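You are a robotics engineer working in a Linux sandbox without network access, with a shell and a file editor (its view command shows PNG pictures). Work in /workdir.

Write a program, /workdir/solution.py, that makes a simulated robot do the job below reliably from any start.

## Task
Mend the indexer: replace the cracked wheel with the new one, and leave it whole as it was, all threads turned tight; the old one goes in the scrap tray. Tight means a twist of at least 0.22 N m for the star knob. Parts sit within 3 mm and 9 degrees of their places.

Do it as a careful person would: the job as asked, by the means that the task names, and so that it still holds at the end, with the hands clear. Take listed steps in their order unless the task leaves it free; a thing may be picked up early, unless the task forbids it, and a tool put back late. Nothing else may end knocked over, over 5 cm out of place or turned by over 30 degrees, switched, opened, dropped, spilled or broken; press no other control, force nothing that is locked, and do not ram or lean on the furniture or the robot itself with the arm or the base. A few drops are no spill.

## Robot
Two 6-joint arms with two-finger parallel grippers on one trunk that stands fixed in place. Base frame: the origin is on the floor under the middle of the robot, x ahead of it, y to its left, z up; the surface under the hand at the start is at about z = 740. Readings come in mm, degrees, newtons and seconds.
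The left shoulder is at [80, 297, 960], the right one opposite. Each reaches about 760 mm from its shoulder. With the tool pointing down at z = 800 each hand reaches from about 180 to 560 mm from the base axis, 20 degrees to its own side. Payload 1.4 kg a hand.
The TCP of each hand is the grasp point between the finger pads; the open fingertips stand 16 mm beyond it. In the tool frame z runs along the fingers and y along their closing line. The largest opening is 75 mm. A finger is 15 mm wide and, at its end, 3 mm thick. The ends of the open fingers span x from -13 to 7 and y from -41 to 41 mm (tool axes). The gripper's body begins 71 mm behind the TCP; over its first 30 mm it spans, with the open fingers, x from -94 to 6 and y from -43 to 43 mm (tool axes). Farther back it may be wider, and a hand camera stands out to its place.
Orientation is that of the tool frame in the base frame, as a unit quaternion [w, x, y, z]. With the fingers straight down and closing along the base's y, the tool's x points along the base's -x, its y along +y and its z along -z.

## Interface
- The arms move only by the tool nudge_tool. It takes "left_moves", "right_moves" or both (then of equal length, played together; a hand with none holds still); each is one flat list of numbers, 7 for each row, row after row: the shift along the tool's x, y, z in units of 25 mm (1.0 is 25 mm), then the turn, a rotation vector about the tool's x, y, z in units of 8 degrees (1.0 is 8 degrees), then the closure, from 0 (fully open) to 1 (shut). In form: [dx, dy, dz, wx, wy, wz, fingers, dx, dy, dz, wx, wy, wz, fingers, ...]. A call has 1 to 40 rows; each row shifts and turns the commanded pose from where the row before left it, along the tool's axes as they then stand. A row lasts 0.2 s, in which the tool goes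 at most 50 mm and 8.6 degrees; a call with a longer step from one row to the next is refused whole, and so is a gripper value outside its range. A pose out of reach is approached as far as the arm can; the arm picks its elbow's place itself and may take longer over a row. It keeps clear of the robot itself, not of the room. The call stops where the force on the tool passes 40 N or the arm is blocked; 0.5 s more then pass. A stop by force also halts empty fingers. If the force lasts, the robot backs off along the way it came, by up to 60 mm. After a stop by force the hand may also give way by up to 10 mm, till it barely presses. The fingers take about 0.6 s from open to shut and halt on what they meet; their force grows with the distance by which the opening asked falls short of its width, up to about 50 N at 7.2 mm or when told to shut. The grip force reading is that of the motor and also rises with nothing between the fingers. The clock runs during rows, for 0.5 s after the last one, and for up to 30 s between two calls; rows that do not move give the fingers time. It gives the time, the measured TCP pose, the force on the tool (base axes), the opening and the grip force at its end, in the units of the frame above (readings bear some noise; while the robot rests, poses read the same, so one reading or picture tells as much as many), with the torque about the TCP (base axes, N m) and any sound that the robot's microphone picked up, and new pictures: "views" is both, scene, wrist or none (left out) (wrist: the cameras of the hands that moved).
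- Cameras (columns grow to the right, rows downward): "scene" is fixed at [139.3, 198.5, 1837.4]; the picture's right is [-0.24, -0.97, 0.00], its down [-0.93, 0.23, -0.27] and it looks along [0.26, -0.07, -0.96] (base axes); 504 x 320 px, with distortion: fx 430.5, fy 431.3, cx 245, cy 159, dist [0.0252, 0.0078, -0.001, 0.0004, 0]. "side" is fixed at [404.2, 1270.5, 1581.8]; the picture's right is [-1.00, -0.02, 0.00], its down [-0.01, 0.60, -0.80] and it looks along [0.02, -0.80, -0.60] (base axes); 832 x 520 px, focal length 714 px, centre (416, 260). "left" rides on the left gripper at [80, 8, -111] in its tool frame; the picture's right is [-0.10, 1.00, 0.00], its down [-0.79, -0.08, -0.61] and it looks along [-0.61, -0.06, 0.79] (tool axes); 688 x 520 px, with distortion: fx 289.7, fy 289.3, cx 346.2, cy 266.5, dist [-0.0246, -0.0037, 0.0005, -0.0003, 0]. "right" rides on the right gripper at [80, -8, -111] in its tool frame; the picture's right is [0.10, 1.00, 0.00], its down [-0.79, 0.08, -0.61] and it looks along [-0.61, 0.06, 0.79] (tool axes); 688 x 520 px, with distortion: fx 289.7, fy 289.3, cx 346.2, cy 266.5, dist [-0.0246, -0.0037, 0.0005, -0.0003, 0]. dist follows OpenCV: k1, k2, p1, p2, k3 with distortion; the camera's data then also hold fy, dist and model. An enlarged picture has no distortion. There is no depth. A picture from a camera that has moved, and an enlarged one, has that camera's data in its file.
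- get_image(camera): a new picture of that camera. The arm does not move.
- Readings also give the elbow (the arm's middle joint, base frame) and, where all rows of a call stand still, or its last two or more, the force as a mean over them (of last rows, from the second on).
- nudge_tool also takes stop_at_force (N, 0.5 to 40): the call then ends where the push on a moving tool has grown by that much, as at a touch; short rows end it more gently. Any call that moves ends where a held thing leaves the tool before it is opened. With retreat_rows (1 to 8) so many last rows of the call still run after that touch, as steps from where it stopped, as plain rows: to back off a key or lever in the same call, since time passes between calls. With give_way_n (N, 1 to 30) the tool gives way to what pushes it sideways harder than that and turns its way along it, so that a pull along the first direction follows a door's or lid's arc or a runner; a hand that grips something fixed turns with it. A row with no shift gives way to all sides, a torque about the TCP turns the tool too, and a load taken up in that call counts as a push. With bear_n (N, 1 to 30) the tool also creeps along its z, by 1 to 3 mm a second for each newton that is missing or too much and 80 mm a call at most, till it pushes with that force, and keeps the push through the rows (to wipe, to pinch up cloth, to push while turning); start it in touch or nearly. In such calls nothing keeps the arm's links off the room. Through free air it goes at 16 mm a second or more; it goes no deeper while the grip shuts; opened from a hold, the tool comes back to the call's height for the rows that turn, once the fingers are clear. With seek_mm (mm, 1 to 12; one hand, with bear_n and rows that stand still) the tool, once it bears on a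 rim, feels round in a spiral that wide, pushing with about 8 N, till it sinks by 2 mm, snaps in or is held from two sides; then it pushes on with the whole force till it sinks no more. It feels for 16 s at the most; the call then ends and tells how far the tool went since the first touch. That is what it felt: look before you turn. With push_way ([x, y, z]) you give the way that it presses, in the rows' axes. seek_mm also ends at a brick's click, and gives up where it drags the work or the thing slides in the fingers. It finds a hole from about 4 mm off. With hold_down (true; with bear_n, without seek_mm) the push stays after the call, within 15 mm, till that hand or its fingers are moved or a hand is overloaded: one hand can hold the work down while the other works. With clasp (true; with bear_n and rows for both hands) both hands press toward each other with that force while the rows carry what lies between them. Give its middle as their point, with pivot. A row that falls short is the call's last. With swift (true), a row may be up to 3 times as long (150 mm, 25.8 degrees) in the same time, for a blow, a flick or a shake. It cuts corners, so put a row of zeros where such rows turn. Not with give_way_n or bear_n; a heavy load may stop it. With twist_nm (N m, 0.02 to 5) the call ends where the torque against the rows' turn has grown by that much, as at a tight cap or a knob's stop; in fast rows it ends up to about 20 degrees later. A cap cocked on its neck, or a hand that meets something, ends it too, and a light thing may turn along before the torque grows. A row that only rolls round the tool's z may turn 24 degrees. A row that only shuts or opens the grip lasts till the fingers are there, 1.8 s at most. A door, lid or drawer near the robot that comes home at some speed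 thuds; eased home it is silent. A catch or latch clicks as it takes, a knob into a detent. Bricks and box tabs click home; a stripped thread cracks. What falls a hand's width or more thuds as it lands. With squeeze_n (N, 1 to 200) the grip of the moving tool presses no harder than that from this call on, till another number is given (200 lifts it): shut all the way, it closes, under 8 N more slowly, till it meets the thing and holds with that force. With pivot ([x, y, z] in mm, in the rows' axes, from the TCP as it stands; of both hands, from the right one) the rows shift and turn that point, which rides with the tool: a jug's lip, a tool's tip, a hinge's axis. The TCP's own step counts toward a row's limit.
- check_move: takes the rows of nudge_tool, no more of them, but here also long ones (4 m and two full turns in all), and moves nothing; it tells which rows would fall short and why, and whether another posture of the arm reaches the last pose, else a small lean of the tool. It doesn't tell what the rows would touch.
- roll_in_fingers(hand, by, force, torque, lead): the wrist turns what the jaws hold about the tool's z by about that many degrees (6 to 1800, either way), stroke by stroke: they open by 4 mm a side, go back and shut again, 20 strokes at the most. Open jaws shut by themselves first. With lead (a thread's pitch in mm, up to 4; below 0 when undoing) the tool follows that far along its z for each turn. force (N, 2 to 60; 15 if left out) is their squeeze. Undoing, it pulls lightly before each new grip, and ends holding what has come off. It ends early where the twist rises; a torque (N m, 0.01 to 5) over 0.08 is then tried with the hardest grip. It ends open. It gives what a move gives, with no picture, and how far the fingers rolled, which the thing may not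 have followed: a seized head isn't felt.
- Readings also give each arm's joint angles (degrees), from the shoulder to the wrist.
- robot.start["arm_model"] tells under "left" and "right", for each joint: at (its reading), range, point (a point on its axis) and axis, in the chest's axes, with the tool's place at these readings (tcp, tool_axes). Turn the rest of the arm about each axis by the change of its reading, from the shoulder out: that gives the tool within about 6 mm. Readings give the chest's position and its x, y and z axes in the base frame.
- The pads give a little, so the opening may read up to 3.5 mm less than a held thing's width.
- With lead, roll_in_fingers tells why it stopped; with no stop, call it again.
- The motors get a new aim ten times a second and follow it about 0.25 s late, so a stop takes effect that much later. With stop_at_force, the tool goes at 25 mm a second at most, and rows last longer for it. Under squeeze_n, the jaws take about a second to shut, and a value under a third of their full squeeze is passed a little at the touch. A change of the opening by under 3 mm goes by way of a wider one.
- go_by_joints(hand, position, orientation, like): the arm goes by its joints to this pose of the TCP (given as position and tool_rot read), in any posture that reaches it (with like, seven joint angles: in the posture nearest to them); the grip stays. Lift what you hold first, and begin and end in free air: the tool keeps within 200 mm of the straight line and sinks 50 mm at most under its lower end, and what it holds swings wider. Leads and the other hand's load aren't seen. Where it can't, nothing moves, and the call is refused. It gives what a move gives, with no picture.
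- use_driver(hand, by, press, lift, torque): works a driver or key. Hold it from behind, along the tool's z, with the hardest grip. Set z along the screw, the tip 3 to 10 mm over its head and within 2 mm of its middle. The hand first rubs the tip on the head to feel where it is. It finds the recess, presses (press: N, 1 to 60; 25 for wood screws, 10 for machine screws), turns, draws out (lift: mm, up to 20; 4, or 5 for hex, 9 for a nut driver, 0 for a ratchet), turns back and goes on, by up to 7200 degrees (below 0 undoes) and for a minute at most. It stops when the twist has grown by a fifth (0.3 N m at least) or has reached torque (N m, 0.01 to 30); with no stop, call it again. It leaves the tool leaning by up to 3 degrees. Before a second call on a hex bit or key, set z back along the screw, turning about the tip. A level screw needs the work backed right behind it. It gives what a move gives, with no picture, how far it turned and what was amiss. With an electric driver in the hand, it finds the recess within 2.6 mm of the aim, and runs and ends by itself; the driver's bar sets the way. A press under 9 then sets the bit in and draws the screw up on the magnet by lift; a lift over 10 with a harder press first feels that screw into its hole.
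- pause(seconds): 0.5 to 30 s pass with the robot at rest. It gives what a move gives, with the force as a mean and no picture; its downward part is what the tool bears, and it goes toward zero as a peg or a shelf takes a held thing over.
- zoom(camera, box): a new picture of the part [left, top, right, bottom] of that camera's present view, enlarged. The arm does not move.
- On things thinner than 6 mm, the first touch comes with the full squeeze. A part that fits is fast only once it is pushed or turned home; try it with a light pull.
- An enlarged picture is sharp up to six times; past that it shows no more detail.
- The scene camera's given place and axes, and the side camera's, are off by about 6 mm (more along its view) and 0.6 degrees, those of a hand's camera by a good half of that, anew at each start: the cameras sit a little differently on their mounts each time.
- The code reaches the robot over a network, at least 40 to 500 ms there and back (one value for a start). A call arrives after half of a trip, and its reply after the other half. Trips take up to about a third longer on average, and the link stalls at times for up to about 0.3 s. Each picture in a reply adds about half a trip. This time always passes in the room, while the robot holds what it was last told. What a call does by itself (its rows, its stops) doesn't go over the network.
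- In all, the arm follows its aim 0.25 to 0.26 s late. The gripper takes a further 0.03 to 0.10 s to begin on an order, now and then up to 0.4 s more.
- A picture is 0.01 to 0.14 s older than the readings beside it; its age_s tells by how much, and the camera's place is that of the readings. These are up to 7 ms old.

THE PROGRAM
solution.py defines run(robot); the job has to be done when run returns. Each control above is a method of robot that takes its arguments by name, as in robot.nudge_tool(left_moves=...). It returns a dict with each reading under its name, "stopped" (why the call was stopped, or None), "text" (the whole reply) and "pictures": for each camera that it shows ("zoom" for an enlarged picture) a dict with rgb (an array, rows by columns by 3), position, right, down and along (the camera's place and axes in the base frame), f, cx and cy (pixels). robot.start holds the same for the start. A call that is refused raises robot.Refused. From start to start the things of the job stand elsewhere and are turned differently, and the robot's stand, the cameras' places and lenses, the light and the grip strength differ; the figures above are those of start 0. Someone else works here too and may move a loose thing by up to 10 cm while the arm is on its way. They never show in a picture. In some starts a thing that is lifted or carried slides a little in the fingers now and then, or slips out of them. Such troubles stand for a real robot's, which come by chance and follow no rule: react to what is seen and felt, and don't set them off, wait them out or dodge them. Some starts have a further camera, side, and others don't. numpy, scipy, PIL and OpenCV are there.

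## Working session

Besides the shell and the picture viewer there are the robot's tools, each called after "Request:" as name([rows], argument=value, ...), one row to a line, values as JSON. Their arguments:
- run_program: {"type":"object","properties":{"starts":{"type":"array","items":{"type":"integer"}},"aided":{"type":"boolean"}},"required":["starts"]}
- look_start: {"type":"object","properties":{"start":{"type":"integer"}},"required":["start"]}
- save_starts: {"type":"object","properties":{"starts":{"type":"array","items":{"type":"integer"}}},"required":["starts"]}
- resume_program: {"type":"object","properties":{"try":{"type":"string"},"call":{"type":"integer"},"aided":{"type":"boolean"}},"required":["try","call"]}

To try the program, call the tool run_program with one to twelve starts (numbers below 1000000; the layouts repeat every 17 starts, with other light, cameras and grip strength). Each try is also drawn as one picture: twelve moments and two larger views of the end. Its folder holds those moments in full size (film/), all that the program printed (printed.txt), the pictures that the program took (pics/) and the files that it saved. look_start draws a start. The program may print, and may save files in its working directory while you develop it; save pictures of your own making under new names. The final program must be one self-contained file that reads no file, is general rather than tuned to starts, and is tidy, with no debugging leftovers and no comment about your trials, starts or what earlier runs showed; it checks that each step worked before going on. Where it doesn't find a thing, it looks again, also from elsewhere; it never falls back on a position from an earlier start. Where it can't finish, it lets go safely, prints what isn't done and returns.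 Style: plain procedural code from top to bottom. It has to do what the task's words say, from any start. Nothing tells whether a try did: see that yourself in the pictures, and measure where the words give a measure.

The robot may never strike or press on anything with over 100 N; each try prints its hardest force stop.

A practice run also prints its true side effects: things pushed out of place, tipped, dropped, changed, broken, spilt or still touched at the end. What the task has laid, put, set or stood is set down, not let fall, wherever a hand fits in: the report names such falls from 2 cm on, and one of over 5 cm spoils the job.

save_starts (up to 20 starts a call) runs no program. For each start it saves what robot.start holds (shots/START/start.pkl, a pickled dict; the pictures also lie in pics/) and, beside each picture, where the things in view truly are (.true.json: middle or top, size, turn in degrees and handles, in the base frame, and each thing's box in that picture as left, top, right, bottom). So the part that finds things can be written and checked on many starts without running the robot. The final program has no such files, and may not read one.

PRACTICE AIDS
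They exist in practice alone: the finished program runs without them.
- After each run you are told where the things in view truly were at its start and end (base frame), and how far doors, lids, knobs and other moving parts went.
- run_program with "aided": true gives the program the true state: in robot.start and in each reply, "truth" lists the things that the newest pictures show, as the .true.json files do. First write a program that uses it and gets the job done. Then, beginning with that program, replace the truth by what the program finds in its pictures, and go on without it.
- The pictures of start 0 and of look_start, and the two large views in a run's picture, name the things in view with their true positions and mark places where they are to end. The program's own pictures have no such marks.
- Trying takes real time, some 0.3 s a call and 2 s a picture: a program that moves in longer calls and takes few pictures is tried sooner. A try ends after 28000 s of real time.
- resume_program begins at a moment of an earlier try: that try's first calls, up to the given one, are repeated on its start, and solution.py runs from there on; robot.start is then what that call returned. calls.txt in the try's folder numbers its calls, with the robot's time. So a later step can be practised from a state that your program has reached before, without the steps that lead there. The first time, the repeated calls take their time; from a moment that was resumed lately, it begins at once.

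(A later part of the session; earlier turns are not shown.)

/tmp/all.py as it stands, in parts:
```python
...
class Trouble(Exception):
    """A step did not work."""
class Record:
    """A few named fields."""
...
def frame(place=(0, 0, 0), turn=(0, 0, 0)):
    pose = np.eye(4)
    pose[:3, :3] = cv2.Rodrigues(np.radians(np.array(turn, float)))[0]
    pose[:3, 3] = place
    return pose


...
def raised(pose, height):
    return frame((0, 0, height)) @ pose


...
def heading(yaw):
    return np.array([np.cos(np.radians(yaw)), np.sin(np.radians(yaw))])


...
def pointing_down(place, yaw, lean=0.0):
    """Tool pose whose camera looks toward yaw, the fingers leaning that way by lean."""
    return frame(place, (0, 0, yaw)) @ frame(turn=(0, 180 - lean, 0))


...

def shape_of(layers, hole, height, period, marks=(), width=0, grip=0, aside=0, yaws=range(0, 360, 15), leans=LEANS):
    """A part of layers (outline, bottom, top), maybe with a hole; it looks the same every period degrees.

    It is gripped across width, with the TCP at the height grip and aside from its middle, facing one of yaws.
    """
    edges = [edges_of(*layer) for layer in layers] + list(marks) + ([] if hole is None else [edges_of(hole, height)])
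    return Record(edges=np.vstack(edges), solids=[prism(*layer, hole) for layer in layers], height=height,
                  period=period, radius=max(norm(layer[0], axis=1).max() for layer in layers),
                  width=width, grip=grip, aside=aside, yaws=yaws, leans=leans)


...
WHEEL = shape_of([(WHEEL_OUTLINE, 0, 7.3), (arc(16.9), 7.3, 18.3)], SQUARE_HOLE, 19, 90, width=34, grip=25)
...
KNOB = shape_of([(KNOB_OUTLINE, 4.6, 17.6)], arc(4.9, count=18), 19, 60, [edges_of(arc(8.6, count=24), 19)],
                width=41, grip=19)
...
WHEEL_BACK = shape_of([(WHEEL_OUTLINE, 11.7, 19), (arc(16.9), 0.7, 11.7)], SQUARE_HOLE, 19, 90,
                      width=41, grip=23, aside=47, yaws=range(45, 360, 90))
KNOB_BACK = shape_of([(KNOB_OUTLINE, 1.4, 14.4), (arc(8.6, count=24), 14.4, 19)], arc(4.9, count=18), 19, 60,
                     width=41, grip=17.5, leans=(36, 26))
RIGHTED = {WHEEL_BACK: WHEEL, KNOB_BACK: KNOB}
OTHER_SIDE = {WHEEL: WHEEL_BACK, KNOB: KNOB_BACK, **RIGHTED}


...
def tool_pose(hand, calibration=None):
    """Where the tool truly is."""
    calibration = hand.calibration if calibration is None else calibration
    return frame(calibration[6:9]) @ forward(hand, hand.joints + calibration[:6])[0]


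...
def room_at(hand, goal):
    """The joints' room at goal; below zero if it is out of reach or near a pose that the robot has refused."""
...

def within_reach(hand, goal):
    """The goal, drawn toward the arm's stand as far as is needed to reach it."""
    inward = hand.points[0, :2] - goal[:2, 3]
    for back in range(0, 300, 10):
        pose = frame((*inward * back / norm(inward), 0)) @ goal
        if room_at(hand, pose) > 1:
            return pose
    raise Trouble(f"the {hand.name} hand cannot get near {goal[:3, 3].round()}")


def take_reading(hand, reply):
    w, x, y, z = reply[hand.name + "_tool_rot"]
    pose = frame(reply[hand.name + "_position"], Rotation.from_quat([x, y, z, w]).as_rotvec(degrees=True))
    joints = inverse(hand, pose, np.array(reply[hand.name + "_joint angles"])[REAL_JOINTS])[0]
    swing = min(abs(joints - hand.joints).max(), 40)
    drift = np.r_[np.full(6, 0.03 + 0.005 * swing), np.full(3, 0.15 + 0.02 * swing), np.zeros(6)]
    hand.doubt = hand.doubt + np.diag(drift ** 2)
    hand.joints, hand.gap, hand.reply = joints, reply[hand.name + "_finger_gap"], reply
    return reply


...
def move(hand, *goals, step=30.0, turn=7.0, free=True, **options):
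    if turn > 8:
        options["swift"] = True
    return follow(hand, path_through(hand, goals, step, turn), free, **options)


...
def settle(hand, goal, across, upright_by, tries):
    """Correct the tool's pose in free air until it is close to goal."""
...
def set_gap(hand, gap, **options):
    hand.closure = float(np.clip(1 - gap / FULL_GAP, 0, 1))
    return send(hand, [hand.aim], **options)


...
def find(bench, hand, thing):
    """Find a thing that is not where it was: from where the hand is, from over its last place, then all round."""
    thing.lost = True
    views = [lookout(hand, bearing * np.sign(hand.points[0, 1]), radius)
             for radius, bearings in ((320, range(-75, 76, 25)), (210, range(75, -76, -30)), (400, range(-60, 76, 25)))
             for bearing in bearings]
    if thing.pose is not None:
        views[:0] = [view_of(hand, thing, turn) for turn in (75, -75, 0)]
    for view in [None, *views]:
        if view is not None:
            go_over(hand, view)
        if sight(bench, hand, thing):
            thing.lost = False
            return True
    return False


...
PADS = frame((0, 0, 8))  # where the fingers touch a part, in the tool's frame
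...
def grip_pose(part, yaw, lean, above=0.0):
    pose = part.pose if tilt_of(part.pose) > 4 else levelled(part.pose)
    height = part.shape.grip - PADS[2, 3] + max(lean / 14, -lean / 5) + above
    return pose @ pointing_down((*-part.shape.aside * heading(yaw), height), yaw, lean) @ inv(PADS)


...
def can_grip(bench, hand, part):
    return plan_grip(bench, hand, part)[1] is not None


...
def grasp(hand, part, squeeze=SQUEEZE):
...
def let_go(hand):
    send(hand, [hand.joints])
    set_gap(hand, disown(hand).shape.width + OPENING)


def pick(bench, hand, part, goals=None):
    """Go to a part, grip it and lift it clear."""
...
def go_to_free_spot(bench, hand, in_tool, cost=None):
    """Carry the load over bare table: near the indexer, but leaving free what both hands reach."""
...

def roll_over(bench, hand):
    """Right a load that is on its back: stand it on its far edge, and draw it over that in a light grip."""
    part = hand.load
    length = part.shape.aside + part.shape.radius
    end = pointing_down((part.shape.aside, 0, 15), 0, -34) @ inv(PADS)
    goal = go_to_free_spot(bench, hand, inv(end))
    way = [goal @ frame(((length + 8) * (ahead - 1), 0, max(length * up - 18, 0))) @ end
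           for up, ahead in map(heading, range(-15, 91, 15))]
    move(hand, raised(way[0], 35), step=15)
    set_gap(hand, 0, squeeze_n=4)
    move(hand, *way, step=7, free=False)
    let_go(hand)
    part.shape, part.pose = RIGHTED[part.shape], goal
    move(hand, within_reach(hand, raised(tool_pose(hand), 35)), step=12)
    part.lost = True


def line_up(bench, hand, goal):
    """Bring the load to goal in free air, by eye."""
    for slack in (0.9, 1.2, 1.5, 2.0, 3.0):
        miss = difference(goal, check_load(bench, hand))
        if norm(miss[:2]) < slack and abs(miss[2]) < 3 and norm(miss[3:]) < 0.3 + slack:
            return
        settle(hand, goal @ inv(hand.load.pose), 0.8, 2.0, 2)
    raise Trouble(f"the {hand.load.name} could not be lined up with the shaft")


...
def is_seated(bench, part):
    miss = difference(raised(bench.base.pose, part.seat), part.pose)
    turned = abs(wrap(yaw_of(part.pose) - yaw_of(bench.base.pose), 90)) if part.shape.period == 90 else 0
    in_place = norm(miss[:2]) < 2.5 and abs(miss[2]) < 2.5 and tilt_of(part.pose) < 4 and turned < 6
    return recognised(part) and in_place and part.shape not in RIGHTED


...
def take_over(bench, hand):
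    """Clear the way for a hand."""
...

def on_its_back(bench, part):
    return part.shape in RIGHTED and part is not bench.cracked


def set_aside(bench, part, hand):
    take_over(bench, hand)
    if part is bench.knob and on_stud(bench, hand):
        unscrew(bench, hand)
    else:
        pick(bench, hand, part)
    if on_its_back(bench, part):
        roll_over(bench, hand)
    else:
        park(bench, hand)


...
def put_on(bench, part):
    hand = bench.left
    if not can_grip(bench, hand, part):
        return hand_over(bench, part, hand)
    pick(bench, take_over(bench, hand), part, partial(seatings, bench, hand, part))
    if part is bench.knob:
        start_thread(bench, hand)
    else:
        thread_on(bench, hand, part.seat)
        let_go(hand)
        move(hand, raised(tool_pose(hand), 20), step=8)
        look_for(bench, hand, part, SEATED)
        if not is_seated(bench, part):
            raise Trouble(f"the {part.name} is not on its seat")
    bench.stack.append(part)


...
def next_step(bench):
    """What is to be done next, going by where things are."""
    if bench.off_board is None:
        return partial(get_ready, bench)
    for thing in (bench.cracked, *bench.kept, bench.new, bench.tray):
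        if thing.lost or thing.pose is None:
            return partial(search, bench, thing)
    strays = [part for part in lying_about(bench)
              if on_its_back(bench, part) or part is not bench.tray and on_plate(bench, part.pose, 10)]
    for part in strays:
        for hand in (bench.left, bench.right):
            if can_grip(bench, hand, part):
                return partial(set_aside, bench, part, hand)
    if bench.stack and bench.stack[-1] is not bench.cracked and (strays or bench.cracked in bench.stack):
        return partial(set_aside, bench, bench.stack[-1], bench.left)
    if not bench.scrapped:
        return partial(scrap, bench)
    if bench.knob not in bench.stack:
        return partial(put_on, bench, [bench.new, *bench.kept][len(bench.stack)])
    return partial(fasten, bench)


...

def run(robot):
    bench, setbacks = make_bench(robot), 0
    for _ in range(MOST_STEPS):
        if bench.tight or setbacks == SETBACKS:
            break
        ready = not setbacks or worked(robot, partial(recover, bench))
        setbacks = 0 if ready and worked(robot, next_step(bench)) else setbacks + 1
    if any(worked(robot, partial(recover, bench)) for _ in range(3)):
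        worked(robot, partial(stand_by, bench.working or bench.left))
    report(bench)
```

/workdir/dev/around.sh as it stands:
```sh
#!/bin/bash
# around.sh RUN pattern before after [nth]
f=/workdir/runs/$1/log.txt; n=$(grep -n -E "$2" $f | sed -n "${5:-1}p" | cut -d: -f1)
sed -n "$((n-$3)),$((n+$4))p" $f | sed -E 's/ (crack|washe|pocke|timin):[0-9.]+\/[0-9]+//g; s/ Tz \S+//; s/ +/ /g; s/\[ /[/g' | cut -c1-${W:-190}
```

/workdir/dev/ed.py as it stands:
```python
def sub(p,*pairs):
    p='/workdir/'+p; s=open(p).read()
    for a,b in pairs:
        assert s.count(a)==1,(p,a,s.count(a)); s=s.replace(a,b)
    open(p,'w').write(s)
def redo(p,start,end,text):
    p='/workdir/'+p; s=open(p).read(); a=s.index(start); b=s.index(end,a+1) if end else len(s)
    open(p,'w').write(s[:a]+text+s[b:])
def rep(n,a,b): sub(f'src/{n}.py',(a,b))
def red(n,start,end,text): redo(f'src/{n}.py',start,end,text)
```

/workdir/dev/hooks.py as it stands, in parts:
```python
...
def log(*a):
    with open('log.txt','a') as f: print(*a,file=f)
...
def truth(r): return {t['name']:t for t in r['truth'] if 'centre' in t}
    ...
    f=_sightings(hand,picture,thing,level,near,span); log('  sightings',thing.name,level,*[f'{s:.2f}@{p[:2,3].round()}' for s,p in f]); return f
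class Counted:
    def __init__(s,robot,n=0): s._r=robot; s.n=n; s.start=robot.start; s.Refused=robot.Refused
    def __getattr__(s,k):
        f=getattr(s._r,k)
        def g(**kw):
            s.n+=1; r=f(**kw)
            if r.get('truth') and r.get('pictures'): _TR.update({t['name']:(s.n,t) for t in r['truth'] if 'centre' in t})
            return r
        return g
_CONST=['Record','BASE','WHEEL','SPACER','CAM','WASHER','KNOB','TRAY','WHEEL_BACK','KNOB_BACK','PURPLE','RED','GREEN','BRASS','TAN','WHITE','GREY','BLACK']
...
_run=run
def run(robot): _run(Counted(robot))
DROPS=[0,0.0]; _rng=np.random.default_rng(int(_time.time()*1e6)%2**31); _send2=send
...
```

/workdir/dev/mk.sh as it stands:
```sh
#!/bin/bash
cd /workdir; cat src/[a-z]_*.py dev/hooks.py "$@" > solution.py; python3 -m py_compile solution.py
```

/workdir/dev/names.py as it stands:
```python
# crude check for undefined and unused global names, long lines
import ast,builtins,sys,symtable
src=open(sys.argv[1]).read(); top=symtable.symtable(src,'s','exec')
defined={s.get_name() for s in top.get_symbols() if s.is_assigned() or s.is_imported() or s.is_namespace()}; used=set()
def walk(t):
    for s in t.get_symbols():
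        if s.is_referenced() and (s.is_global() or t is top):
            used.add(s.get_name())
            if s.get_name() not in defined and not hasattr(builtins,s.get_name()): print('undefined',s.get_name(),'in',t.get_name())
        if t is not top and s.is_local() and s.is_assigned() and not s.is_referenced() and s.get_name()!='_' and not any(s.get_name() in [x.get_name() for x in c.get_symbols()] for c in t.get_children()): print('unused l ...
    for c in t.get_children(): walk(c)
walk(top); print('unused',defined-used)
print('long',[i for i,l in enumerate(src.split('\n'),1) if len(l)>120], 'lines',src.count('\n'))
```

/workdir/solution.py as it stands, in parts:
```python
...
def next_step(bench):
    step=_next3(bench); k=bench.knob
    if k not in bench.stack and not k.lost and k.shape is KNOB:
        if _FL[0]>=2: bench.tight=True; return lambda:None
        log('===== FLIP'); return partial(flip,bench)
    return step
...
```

Request:
run_program(starts=[68,69,70,71,72,73], aided=true)

```text
start 68: the program ran to its end; ended at 711 s after 372 calls; force stops 0; side effects: none; picture: runs/028_start68/film.png
truly, at the start (base frame, mm): indexer base middle [424.0, 162.0, 806.0], turned -104.0 degrees; new wheel middle [401.0, 530.0, 753.0], turned -135.0 degrees; pocket wheel middle [424.0, 162.0, 830.0], turned -104.0 degrees; timing cam middle [424.0, 162.0, 845.0], turned -104.0 degrees; clamp washer middle [424.0, 162.0, 854.0], turned -104.0 degrees; star knob middle [424.0, 162.0, 867.0], turned -104.0 degrees; cracked wheel middle [424.0, 162.0, 799.0], turned -104.0 degrees; scrap tray top [449.0, -80.0, 744.0], turned -88.0 degrees; scrap tray middle [449.0, -80.0, 754.0], turned -88.0 degrees; spares tray middle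 [426.0, 502.0, 745.0], turned -100.0 degrees
truly, at the end (base frame, mm): indexer base middle [424.0, 162.0, 806.0], turned -104.0 degrees; new wheel middle [262.0, 157.0, 749.0], turned -120.0 degrees; wheel spacer middle [312.0, 245.0, 746.0], turned -45.0 degrees; pocket wheel middle [272.0, 6.0, 749.0], turned -166.0 degrees; timing cam middle [371.0, 362.0, 745.0], turned -91.0 degrees; clamp washer middle [311.0, 300.0, 744.0], turned -180.0 degrees; star knob middle [463.0, 330.0, 760.0], turned -14.0 degrees; cracked wheel middle [443.0, -75.0, 753.0], turned -136.0 degrees; scrap tray top [449.0, -80.0, 744.0], turned -88.0 degrees; spares tray middle [426.0, 502.0, 745.0], turned -100.0 degrees; scrap tray middle [449.0, -80.0, 754.0], turned -88.0 degrees
KNOB after roll 90
Not done: the new wheel is not on the shaft, the spacer is not on the shaft, the pocket wheel is not on the shaft, the timing cam is not on the shaft, the washer is not on the shaft, the star knob is not on the shaft

start 69: the program ran to its end; ended at 2710 s after 774 calls; force stops 0; side effects: none; picture: runs/028_start69/film.png
truly, at the start (base frame, mm): indexer base middle [349.0, 62.0, 806.0], turned -91.0 degrees; new wheel middle [366.0, 245.0, 749.0], turned 39.0 degrees; pocket wheel middle [349.0, 62.0, 830.0], turned -91.0 degrees; timing cam middle [349.0, 62.0, 845.0], turned -91.0 degrees; clamp washer middle [349.0, 62.0, 854.0], turned -91.0 degrees; star knob middle [349.0, 62.0, 867.0], turned -91.0 degrees; cracked wheel middle [349.0, 62.0, 799.0], turned -91.0 degrees; scrap tray top [399.0, -201.0, 744.0], turned -87.0 degrees; scrap tray middle [399.0, -201.0, 754.0], turned -87.0 degrees; spares tray middle [368.0, 413.0,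 745.0], turned -82.0 degrees
truly, at the end (base frame, mm): indexer base middle [349.0, 62.0, 806.0], turned -91.0 degrees; new wheel middle [366.0, 245.0, 749.0], turned 39.0 degrees; pocket wheel middle [349.0, 62.0, 830.0], turned -90.0 degrees; timing cam middle [349.0, 62.0, 845.0], turned -90.0 degrees; clamp washer middle [349.0, 62.0, 854.0], turned -90.0 degrees; star knob middle [478.0, 214.0, 760.0], turned -13.0 degrees; cracked wheel middle [349.0, 62.0, 799.0], turned -91.0 degrees; scrap tray top [399.0, -201.0, 744.0], turned -87.0 degrees; spares tray middle [368.0, 413.0, 745.0], turned -82.0 degrees; scrap tray middle [399.0, -201.0, 754.0], turned -87.0 degrees
KNOB after roll 90
Trouble: the star knob was not found
Trouble: the left hand cannot get at the star knob
The indexer is mended.

start 70: the program ran to its end; ended at 911 s after 430 calls; force stops 0; side effects: none; picture: runs/028_start70/film.png
truly, at the start (base frame, mm): indexer base middle [361.0, 176.0, 806.0], turned -61.0 degrees; new wheel middle [400.0, 571.0, 753.0], turned 19.0 degrees; pocket wheel middle [361.0, 176.0, 830.0], turned -61.0 degrees; timing cam middle [361.0, 176.0, 845.0], turned -61.0 degrees; clamp washer middle [361.0, 176.0, 854.0], turned -61.0 degrees; star knob middle [361.0, 176.0, 867.0], turned -61.0 degrees; cracked wheel middle [361.0, 176.0, 799.0], turned -61.0 degrees; scrap tray top [387.0, -55.0, 744.0], turned -95.0 degrees; scrap tray middle [387.0, -55.0, 754.0], turned -95.0 degrees; spares tray middle [400.0, 550.0, 745.0], turned -121.0 degrees; indexer leaflet middle [707.0, 193.0, 873.0], turned -107.0 degrees
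truly, at the end (base frame, mm): indexer base middle [361.0, 176.0, 806.0], turned -61.0 degrees; new wheel middle [277.0, 443.0, 749.0], turned 119.0 degrees; wheel spacer middle [354.0, 336.0, 746.0], turned 14.0 degrees; pocket wheel middle [524.0, 229.0, 749.0], turned -106.0 degrees; timing cam middle [406.0, 373.0, 745.0], turned -76.0 degrees; clamp washer middle [464.0, 303.0, 744.0], turned -61.0 degrees; star knob middle [306.0, 352.0, 760.0], turned -75.0 degrees; cracked wheel middle [391.0, -52.0, 753.0], turned -46.0 degrees; scrap tray top [387.0, -55.0, 744.0], turned -95.0 degrees; spares tray middle [400.0, 550.0, 745.0], turned -121.0 degrees; scrap tray middle [387.0, -55.0, 754.0], turned -95.0 degrees
KNOB after roll 90
Not done: the new wheel is not on the shaft, the spacer is not on the shaft, the pocket wheel is not on the shaft, the timing cam is not on the shaft, the washer is not on the shaft, the star knob is not on the shaft

start 71: the program ran to its end; ended at 4779 s after 1527 calls; force stops 0; side effects: none; picture: runs/028_start71/film.png
truly, at the start (base frame, mm): indexer base middle [459.0, 99.0, 806.0], turned -127.0 degrees; new wheel middle [515.0, 463.0, 753.0], turned -54.0 degrees; wheel spacer middle [459.0, 99.0, 815.0], turned -127.0 degrees; pocket wheel middle [459.0, 99.0, 830.0], turned -127.0 degrees; timing cam middle [459.0, 99.0, 845.0], turned -127.0 degrees; clamp washer middle [459.0, 99.0, 854.0], turned -127.0 degrees; star knob middle [459.0, 99.0, 867.0], turned -127.0 degrees; cracked wheel middle [459.0, 99.0, 799.0], turned -127.0 degrees; scrap tray top [467.0, -146.0, 744.0], turned -86.0 degrees; scrap tray middle [467.0, -146.0, 754.0], turned -86.0 degrees; spares tray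 middle [539.0, 470.0, 745.0], turned -81.0 degrees
truly, at the end (base frame, mm): indexer base middle [459.0, 99.0, 806.0], turned -127.0 degrees; new wheel middle [515.0, 463.0, 753.0], turned -54.0 degrees; wheel spacer middle [459.0, 99.0, 815.0], turned -127.0 degrees; pocket wheel middle [459.0, 99.0, 830.0], turned -127.0 degrees; timing cam middle [459.0, 99.0, 845.0], turned -127.0 degrees; clamp washer middle [448.0, 285.0, 744.0], turned -14.0 degrees; star knob middle [376.0, 238.0, 760.0], turned -60.0 degrees; cracked wheel middle [459.0, 99.0, 799.0], turned -127.0 degrees; scrap tray top [467.0, -146.0, 744.0], turned -86.0 degrees; spares tray middle [539.0, 470.0, 745.0], turned -81.0 degrees; scrap tray middle [467.0, -146.0, 754.0], turned -86.0 degrees
KNOB after roll 0
KNOB after roll 90
Trouble: the star knob was not found
Trouble: the star knob was not found
Trouble: the star knob was not found
Not done: the cracked wheel is not in the scrap tray, the new wheel is not on the shaft, the washer is not on the shaft, the star knob is not on the shaft

start 72: the program ran to its end; ended at 1044 s after 408 calls; force stops 0; side effects: none; picture: runs/028_start72/film.png
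truly, at the start (base frame, mm): indexer base middle [416.0, 225.0, 806.0], turned -105.0 degrees; new wheel middle [386.0, 460.0, 753.0], turned 32.0 degrees; pocket wheel middle [416.0, 225.0, 830.0], turned -105.0 degrees; timing cam middle [416.0, 225.0, 845.0], turned -105.0 degrees; clamp washer middle [416.0, 225.0, 854.0], turned -105.0 degrees; star knob middle [416.0, 225.0, 867.0], turned -105.0 degrees; cracked wheel middle [416.0, 225.0, 799.0], turned -105.0 degrees; scrap tray top [358.0, -46.0, 744.0], turned -97.0 degrees; scrap tray middle [358.0, -46.0, 754.0], turned -97.0 degrees; spares tray middle [380.0, 487.0, 745.0], turned -61.0 degrees
truly, at the end (base frame, mm): indexer base middle [416.0, 225.0, 806.0], turned -105.0 degrees; new wheel middle [386.0, 460.0, 753.0], turned 32.0 degrees; wheel spacer middle [416.0, 225.0, 815.0], turned -104.0 degrees; pocket wheel middle [416.0, 225.0, 830.0], turned -104.0 degrees; timing cam middle [416.0, 225.0, 845.0], turned -104.0 degrees; clamp washer middle [416.0, 225.0, 854.0], turned -104.0 degrees; star knob middle [484.0, 379.0, 760.0], turned 0.0 degrees; cracked wheel middle [416.0, 225.0, 799.0], turned -105.0 degrees; scrap tray top [358.0, -46.0, 744.0], turned -97.0 degrees; spares tray middle [380.0, 487.0, 745.0], turned -61.0 degrees; scrap tray middle [358.0, -46.0, 754.0], turned -97.0 degrees
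KNOB after roll 90
Trouble: the right hand cannot get near [480. 384. 939.]
Trouble: the right hand cannot get near [480. 384. 939.]
Trouble: the right hand cannot get near [480. 384. 939.]
Trouble: the right hand cannot get near [480. 384. 939.]
Not done: the cracked wheel is not in the scrap tray, the new wheel is not on the shaft, the star knob is not on the shaft

start 73: the program ran to its end; ended at 1163 s after 542 calls; force stops 0; side effects: none; picture: runs/028_start73/film.png
truly, at the start (base frame, mm): indexer base middle [336.0, 207.0, 806.0], turned -62.0 degrees; new wheel middle [418.0, 411.0, 753.0], turned -136.0 degrees; pocket wheel middle [336.0, 207.0, 830.0], turned -62.0 degrees; timing cam middle [336.0, 207.0, 845.0], turned -62.0 degrees; clamp washer middle [336.0, 207.0, 854.0], turned -62.0 degrees; star knob middle [336.0, 207.0, 867.0], turned -62.0 degrees; cracked wheel middle [336.0, 207.0, 799.0], turned -62.0 degrees; scrap tray top [396.0, -123.0, 744.0], turned -57.0 degrees; scrap tray middle [396.0, -123.0, 754.0], turned -57.0 degrees; spares tray middle [407.0, 429.0, 745.0], turned -92.0 degrees
truly, at the end (base frame, mm): indexer base middle [336.0, 207.0, 806.0], turned -62.0 degrees; new wheel middle [336.0, 207.0, 799.0], turned 118.0 degrees; pocket wheel middle [269.0, 6.0, 749.0], turned -151.0 degrees; timing cam middle [493.0, 198.0, 745.0], turned -60.0 degrees; clamp washer middle [451.0, 298.0, 744.0], turned -76.0 degrees; star knob middle [492.0, 261.0, 760.0], turned -14.0 degrees; cracked wheel middle [387.0, -110.0, 753.0], turned -151.0 degrees; scrap tray top [396.0, -123.0, 744.0], turned -57.0 degrees; spares tray middle [407.0, 429.0, 745.0], turned -92.0 degrees; scrap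 tray middle [396.0, -123.0, 754.0], turned -57.0 degrees
KNOB after roll 90
Trouble: the new wheel slipped out of the left hand
Not done: the spacer is not on the shaft, the pocket wheel is not on the shaft, the timing cam is not on the shaft, the washer is not on the shaft, the star knob is not on the shaft
```

```bash
cd /workdir; W=200 dev/around.sh 028_start68 'KNOB after' 16 2; ls runs/028_start68 | grep -v '^fit' | head -30
```

```text
c128 t=270.5 l move<pick<flip<worked [462.8 331.7 764.6] yaw -0 lean 36.2 F [0.5, -0.9, 3.0] gap 58.5 
 fit25 look<look_for<pick<flip dT [0.43 -0.11 -0.06 -0.03 -0.02 -0.02] star :0.82/181 [466.07 331.27 739.49 -120.07 0.12] ERR [0.7 2.8 -1. ] 0.2 true tilt 0
c131 t=273.7 l move<settle<pick<flip [461.6 329.2 760.2] yaw -1 lean 36.0 F [0.4, 0.8, 2.2] gap 58.5 
c132 t=275.1 l move<settle<pick<flip [462.1 331.4 760.9] yaw -0 lean 36.2 F [-1.3, -0.6, -0.3] gap 58.5 
c133 t=276.3 l move<settle<pick<flip [461.9 330.6 760.5] yaw -0 lean 36.2 F [-2.5, -0.7, 1.9] gap 58.5 
c134 t=277.5 l move<settle<pick<flip [461.8 331.5 760.4] yaw -0 lean 36.2 F [-2.0, -0.9, 1.8] gap 58.5 
c135 t=279.2 l set_gap<grasp<pick<flip [461.8 331.5 760.2] yaw -0 lean 36.2 F [-1.1, -0.2, 2.9] gap 39.6 
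c136 t=283.9 l move<rise<lift<pick [462.3 330.4 913.4] yaw -0 lean 36.5 F [0.1, -0.2, -3.6] gap 39.6 
 fit26 look<check_load<lift<pick dT [-0.02 0. 0.01 0. 0. -0. ] star :0.88/165 [465.75 330.59 892.87 -120.06 0.72] in [8.98 0.06 18.92] ERR [1.3 2.1 1.4] 0.2 true tilt 0
c139 t=290.2 l travel<go_over<go_to_free_spot<roll_over [465.3 334. 912.2] yaw 74 lean 34.8 F [-6.1, 1.4, -2.6] gap 39.6 
c141 t=295.2 l move<roll_over<roll_over<flip [458. 301.6 800. ] yaw 75 lean 32.6 F [-5.5, -3.6, -0.2] gap 39.6 
c142 t=296.9 l set_gap<roll_over<roll_over<flip [458.3 301.6 801. ] yaw 75 lean 32.8 F [-6.4, -3.3, 0.6] gap 40.2 
c143 t=300.7 l move<roll_over<roll_over<flip [466.8 336.2 767.1] yaw 75 lean 34.7 F [-6.1, -3.8, 2.8] gap 40.2 
c144 t=301.7 l let_go<roll_over<roll_over<flip [467.1 335.9 767.7] yaw 75 lean 34.7 F [-1.0, -1.3, 0.6] gap 40.2 
c145 t=303.0 l set_gap<let_go<roll_over<roll_over [467.1 336.1 767.9] yaw 75 lean 34.7 F [-1.3, -1.2, 0.3] gap 59.3 
c146 t=304.9 l move<roll_over<roll_over<flip [467.9 335.6 803. ] yaw 74 lean 34.7 F [1.5, 0.1, -2.3] gap 59.3 
KNOB after roll ([463.0, 330.0, 760.0], 90)
STATE 3 call 147
===== search star knob cpu 31
calls.txt
film
film.png
log.txt
pics
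printed.txt
solution.py
state0.pkl
state1.pkl
state10.pkl
state2.pkl
state3.pkl
state4.pkl
state5.pkl
state6.pkl
state7.pkl
state8.pkl
state9.pkl
```

```bash
cd /workdir && python3 - <<'E'
import sys; sys.path.insert(0,'dev')
from ed import *
red('g_handle','def roll_over(','def line_up(','''def swung(hand, lean, up=0.0):
    """The tool's pose, leaning that much more about the pads, and raised."""
    return raised(tool_pose(hand) @ PADS @ frame(turn=(0, -lean, 0)) @ inv(PADS), up)


def roll_over(bench, hand):
    """Right the knob from its back by two swings of the wrist; between them it stands on its edge."""
    knob, tool = hand.load, pointing_down((0, 0, 16), 0, -34) @ inv(PADS)
    spot = go_to_free_spot(bench, hand, inv(tool))
    move(hand, spot @ frame((-25, 0, 35)) @ tool, step=15)
    set_gap(hand, 0, squeeze_n=4)
    move(hand, spot @ frame((-25, 0, 1)) @ tool, spot @ tool, step=7, free=False)
    let_go(hand)
    knob.lost = True
    standing = swung(hand, 74)
    move(hand, raised(standing, 4))
    settle(hand, standing, 1.5, 1.5, 2)
    grasp(hand, knob)
    move(hand, swung(hand, 0, 15), swung(hand, -72, 15), step=8)
    set_gap(hand, 0, squeeze_n=4)
    move(hand, swung(hand, 0, -23), step=5, free=False)
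    let_go(hand)
    knob.shape, knob.pose = KNOB, spot
    move(hand, within_reach(hand, raised(tool_pose(hand), 35)), step=12)


''')
rep('g_handle','''pointing_down((*-part.shape.aside * heading(yaw), height), yaw, lean)''','''pointing_down((0, 0, height), yaw, lean)''')
rep('b_shapes','''width=0, grip=0, aside=0, yaws''','''width=0, grip=0, yaws''')
rep('b_shapes','''with the TCP at the height grip and aside from its middle, facing''','''with the TCP at the height grip, facing''')
rep('b_shapes','''width=width, grip=grip, aside=aside, yaws''','''width=width, grip=grip, yaws''')
rep('b_shapes','''width=41, grip=23, aside=47, yaws=range(45, 360, 90))''','''width=55, grip=22, yaws=range(0, 360, 90))''')
rep('b_shapes','''RIGHTED = {WHEEL_BACK: WHEEL, KNOB_BACK: KNOB}
OTHER_SIDE = {WHEEL: WHEEL_BACK, KNOB: KNOB_BACK, **RIGHTED}
''','''OTHER_SIDE = {WHEEL: WHEEL_BACK, WHEEL_BACK: WHEEL, KNOB: KNOB_BACK, KNOB_BACK: KNOB}
''')
rep('g_handle','''part.shape not in RIGHTED''','''part.shape is not WHEEL_BACK''')
rep('h_job','''def on_its_back(bench, part):
    return part.shape in RIGHTED and part is not bench.cracked


''','')
rep('h_job','''    if on_its_back(bench, part):
        roll_over''','''    if part.shape is KNOB_BACK:
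        roll_over''')
rep('h_job','''if on_its_back(bench, part) or part''','''if part.shape is KNOB_BACK or part''')
rep('h_job','''    hand = bench.left
    if not can_grip(bench, hand, part):
''','''    hand = bench.left
    if part.shape in (WHEEL_BACK, KNOB_BACK):
        part.lost = True
        raise Trouble(f"the {part.name} lies on its back")
    if not can_grip(bench, hand, part):
''')
red('c_arm','def within_reach(','def take_reading(','''def drawn_in(hand, goal):
    """The goal, drawn toward the arm's stand as far as is needed to reach it, or None."""
    inward = hand.points[0, :2] - goal[:2, 3]
    poses = (frame((*inward * back / norm(inward), 0)) @ goal for back in range(0, 300, 10))
    return next((pose for pose in poses if room_at(hand, pose) > 1), None)


def within_reach(hand, goal):
    pose = drawn_in(hand, goal)
    if pose is None:
        raise Trouble(f"the {hand.name} hand cannot get near {goal[:3, 3].round()}")
    return pose


''')
rep('f_bench','''    for view in [None, *views]:
''','''    for view in [None, *(view for view in views if drawn_in(hand, view) is not None)]:
''')
sub('dev/hooks.py',("            s.n+=1; r=f(**kw)","            s.n+=1\n            if s.n>MOST_CALLS[0]: raise _Enough()\n            r=f(**kw)"),
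 ("class Counted:","MOST_CALLS=[850]\nclass _Enough(Exception): pass\nclass Counted:"),
 ("def run(robot): _run(Counted(robot))","def run(robot):\n    try: _run(Counted(robot))\n    except _Enough: print('CALL BUDGET USED UP')"))
E
cat > dev/flip.py <<'E'
KNOB_UP=Record(**{**vars(KNOB),'leans':KNOB_BACK.leans})
_CONST.append('KNOB_UP'); _FL=[0]; _next3=next_step; _ro=roll_over; _lg=let_go
def report_knob(bench,tag):
    r=bench.left.robot.get_image(camera='scene'); T=truth(r).get('star knob')
    log('KNOB',tag,T and (T['centre'],T['tilt'])); print('KNOB',tag,T and T['tilt'])
    return T and T['tilt']
def roll_over(bench,hand):
    _ro(bench,hand); t=report_knob(bench,'after roll')
    if t and 60<t<120: raise _Enough()
def flip(bench):
    k=bench.knob; k.shape=KNOB_UP; _FL[0]+=1
    try:
        pick(bench,take_over(bench,bench.left),k); roll_over(bench,bench.left)
    finally:
        if k.shape is KNOB_UP: k.shape=KNOB
def next_step(bench):
    step=_next3(bench); k=bench.knob
    if step.func is put_on and step.args[1] is k and not _FL[0]:
        log('===== FLIP'); return partial(flip,bench)
    return step
E
cat src/[a-z]_*.py > /tmp/all.py; python3 dev/names.py /tmp/all.py | grep -v 'unused local'; grep -n RIGHTED src/*.py; dev/mk.sh dev/flip.py
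```

```text
unused {'run'}
long [] lines 1697
```

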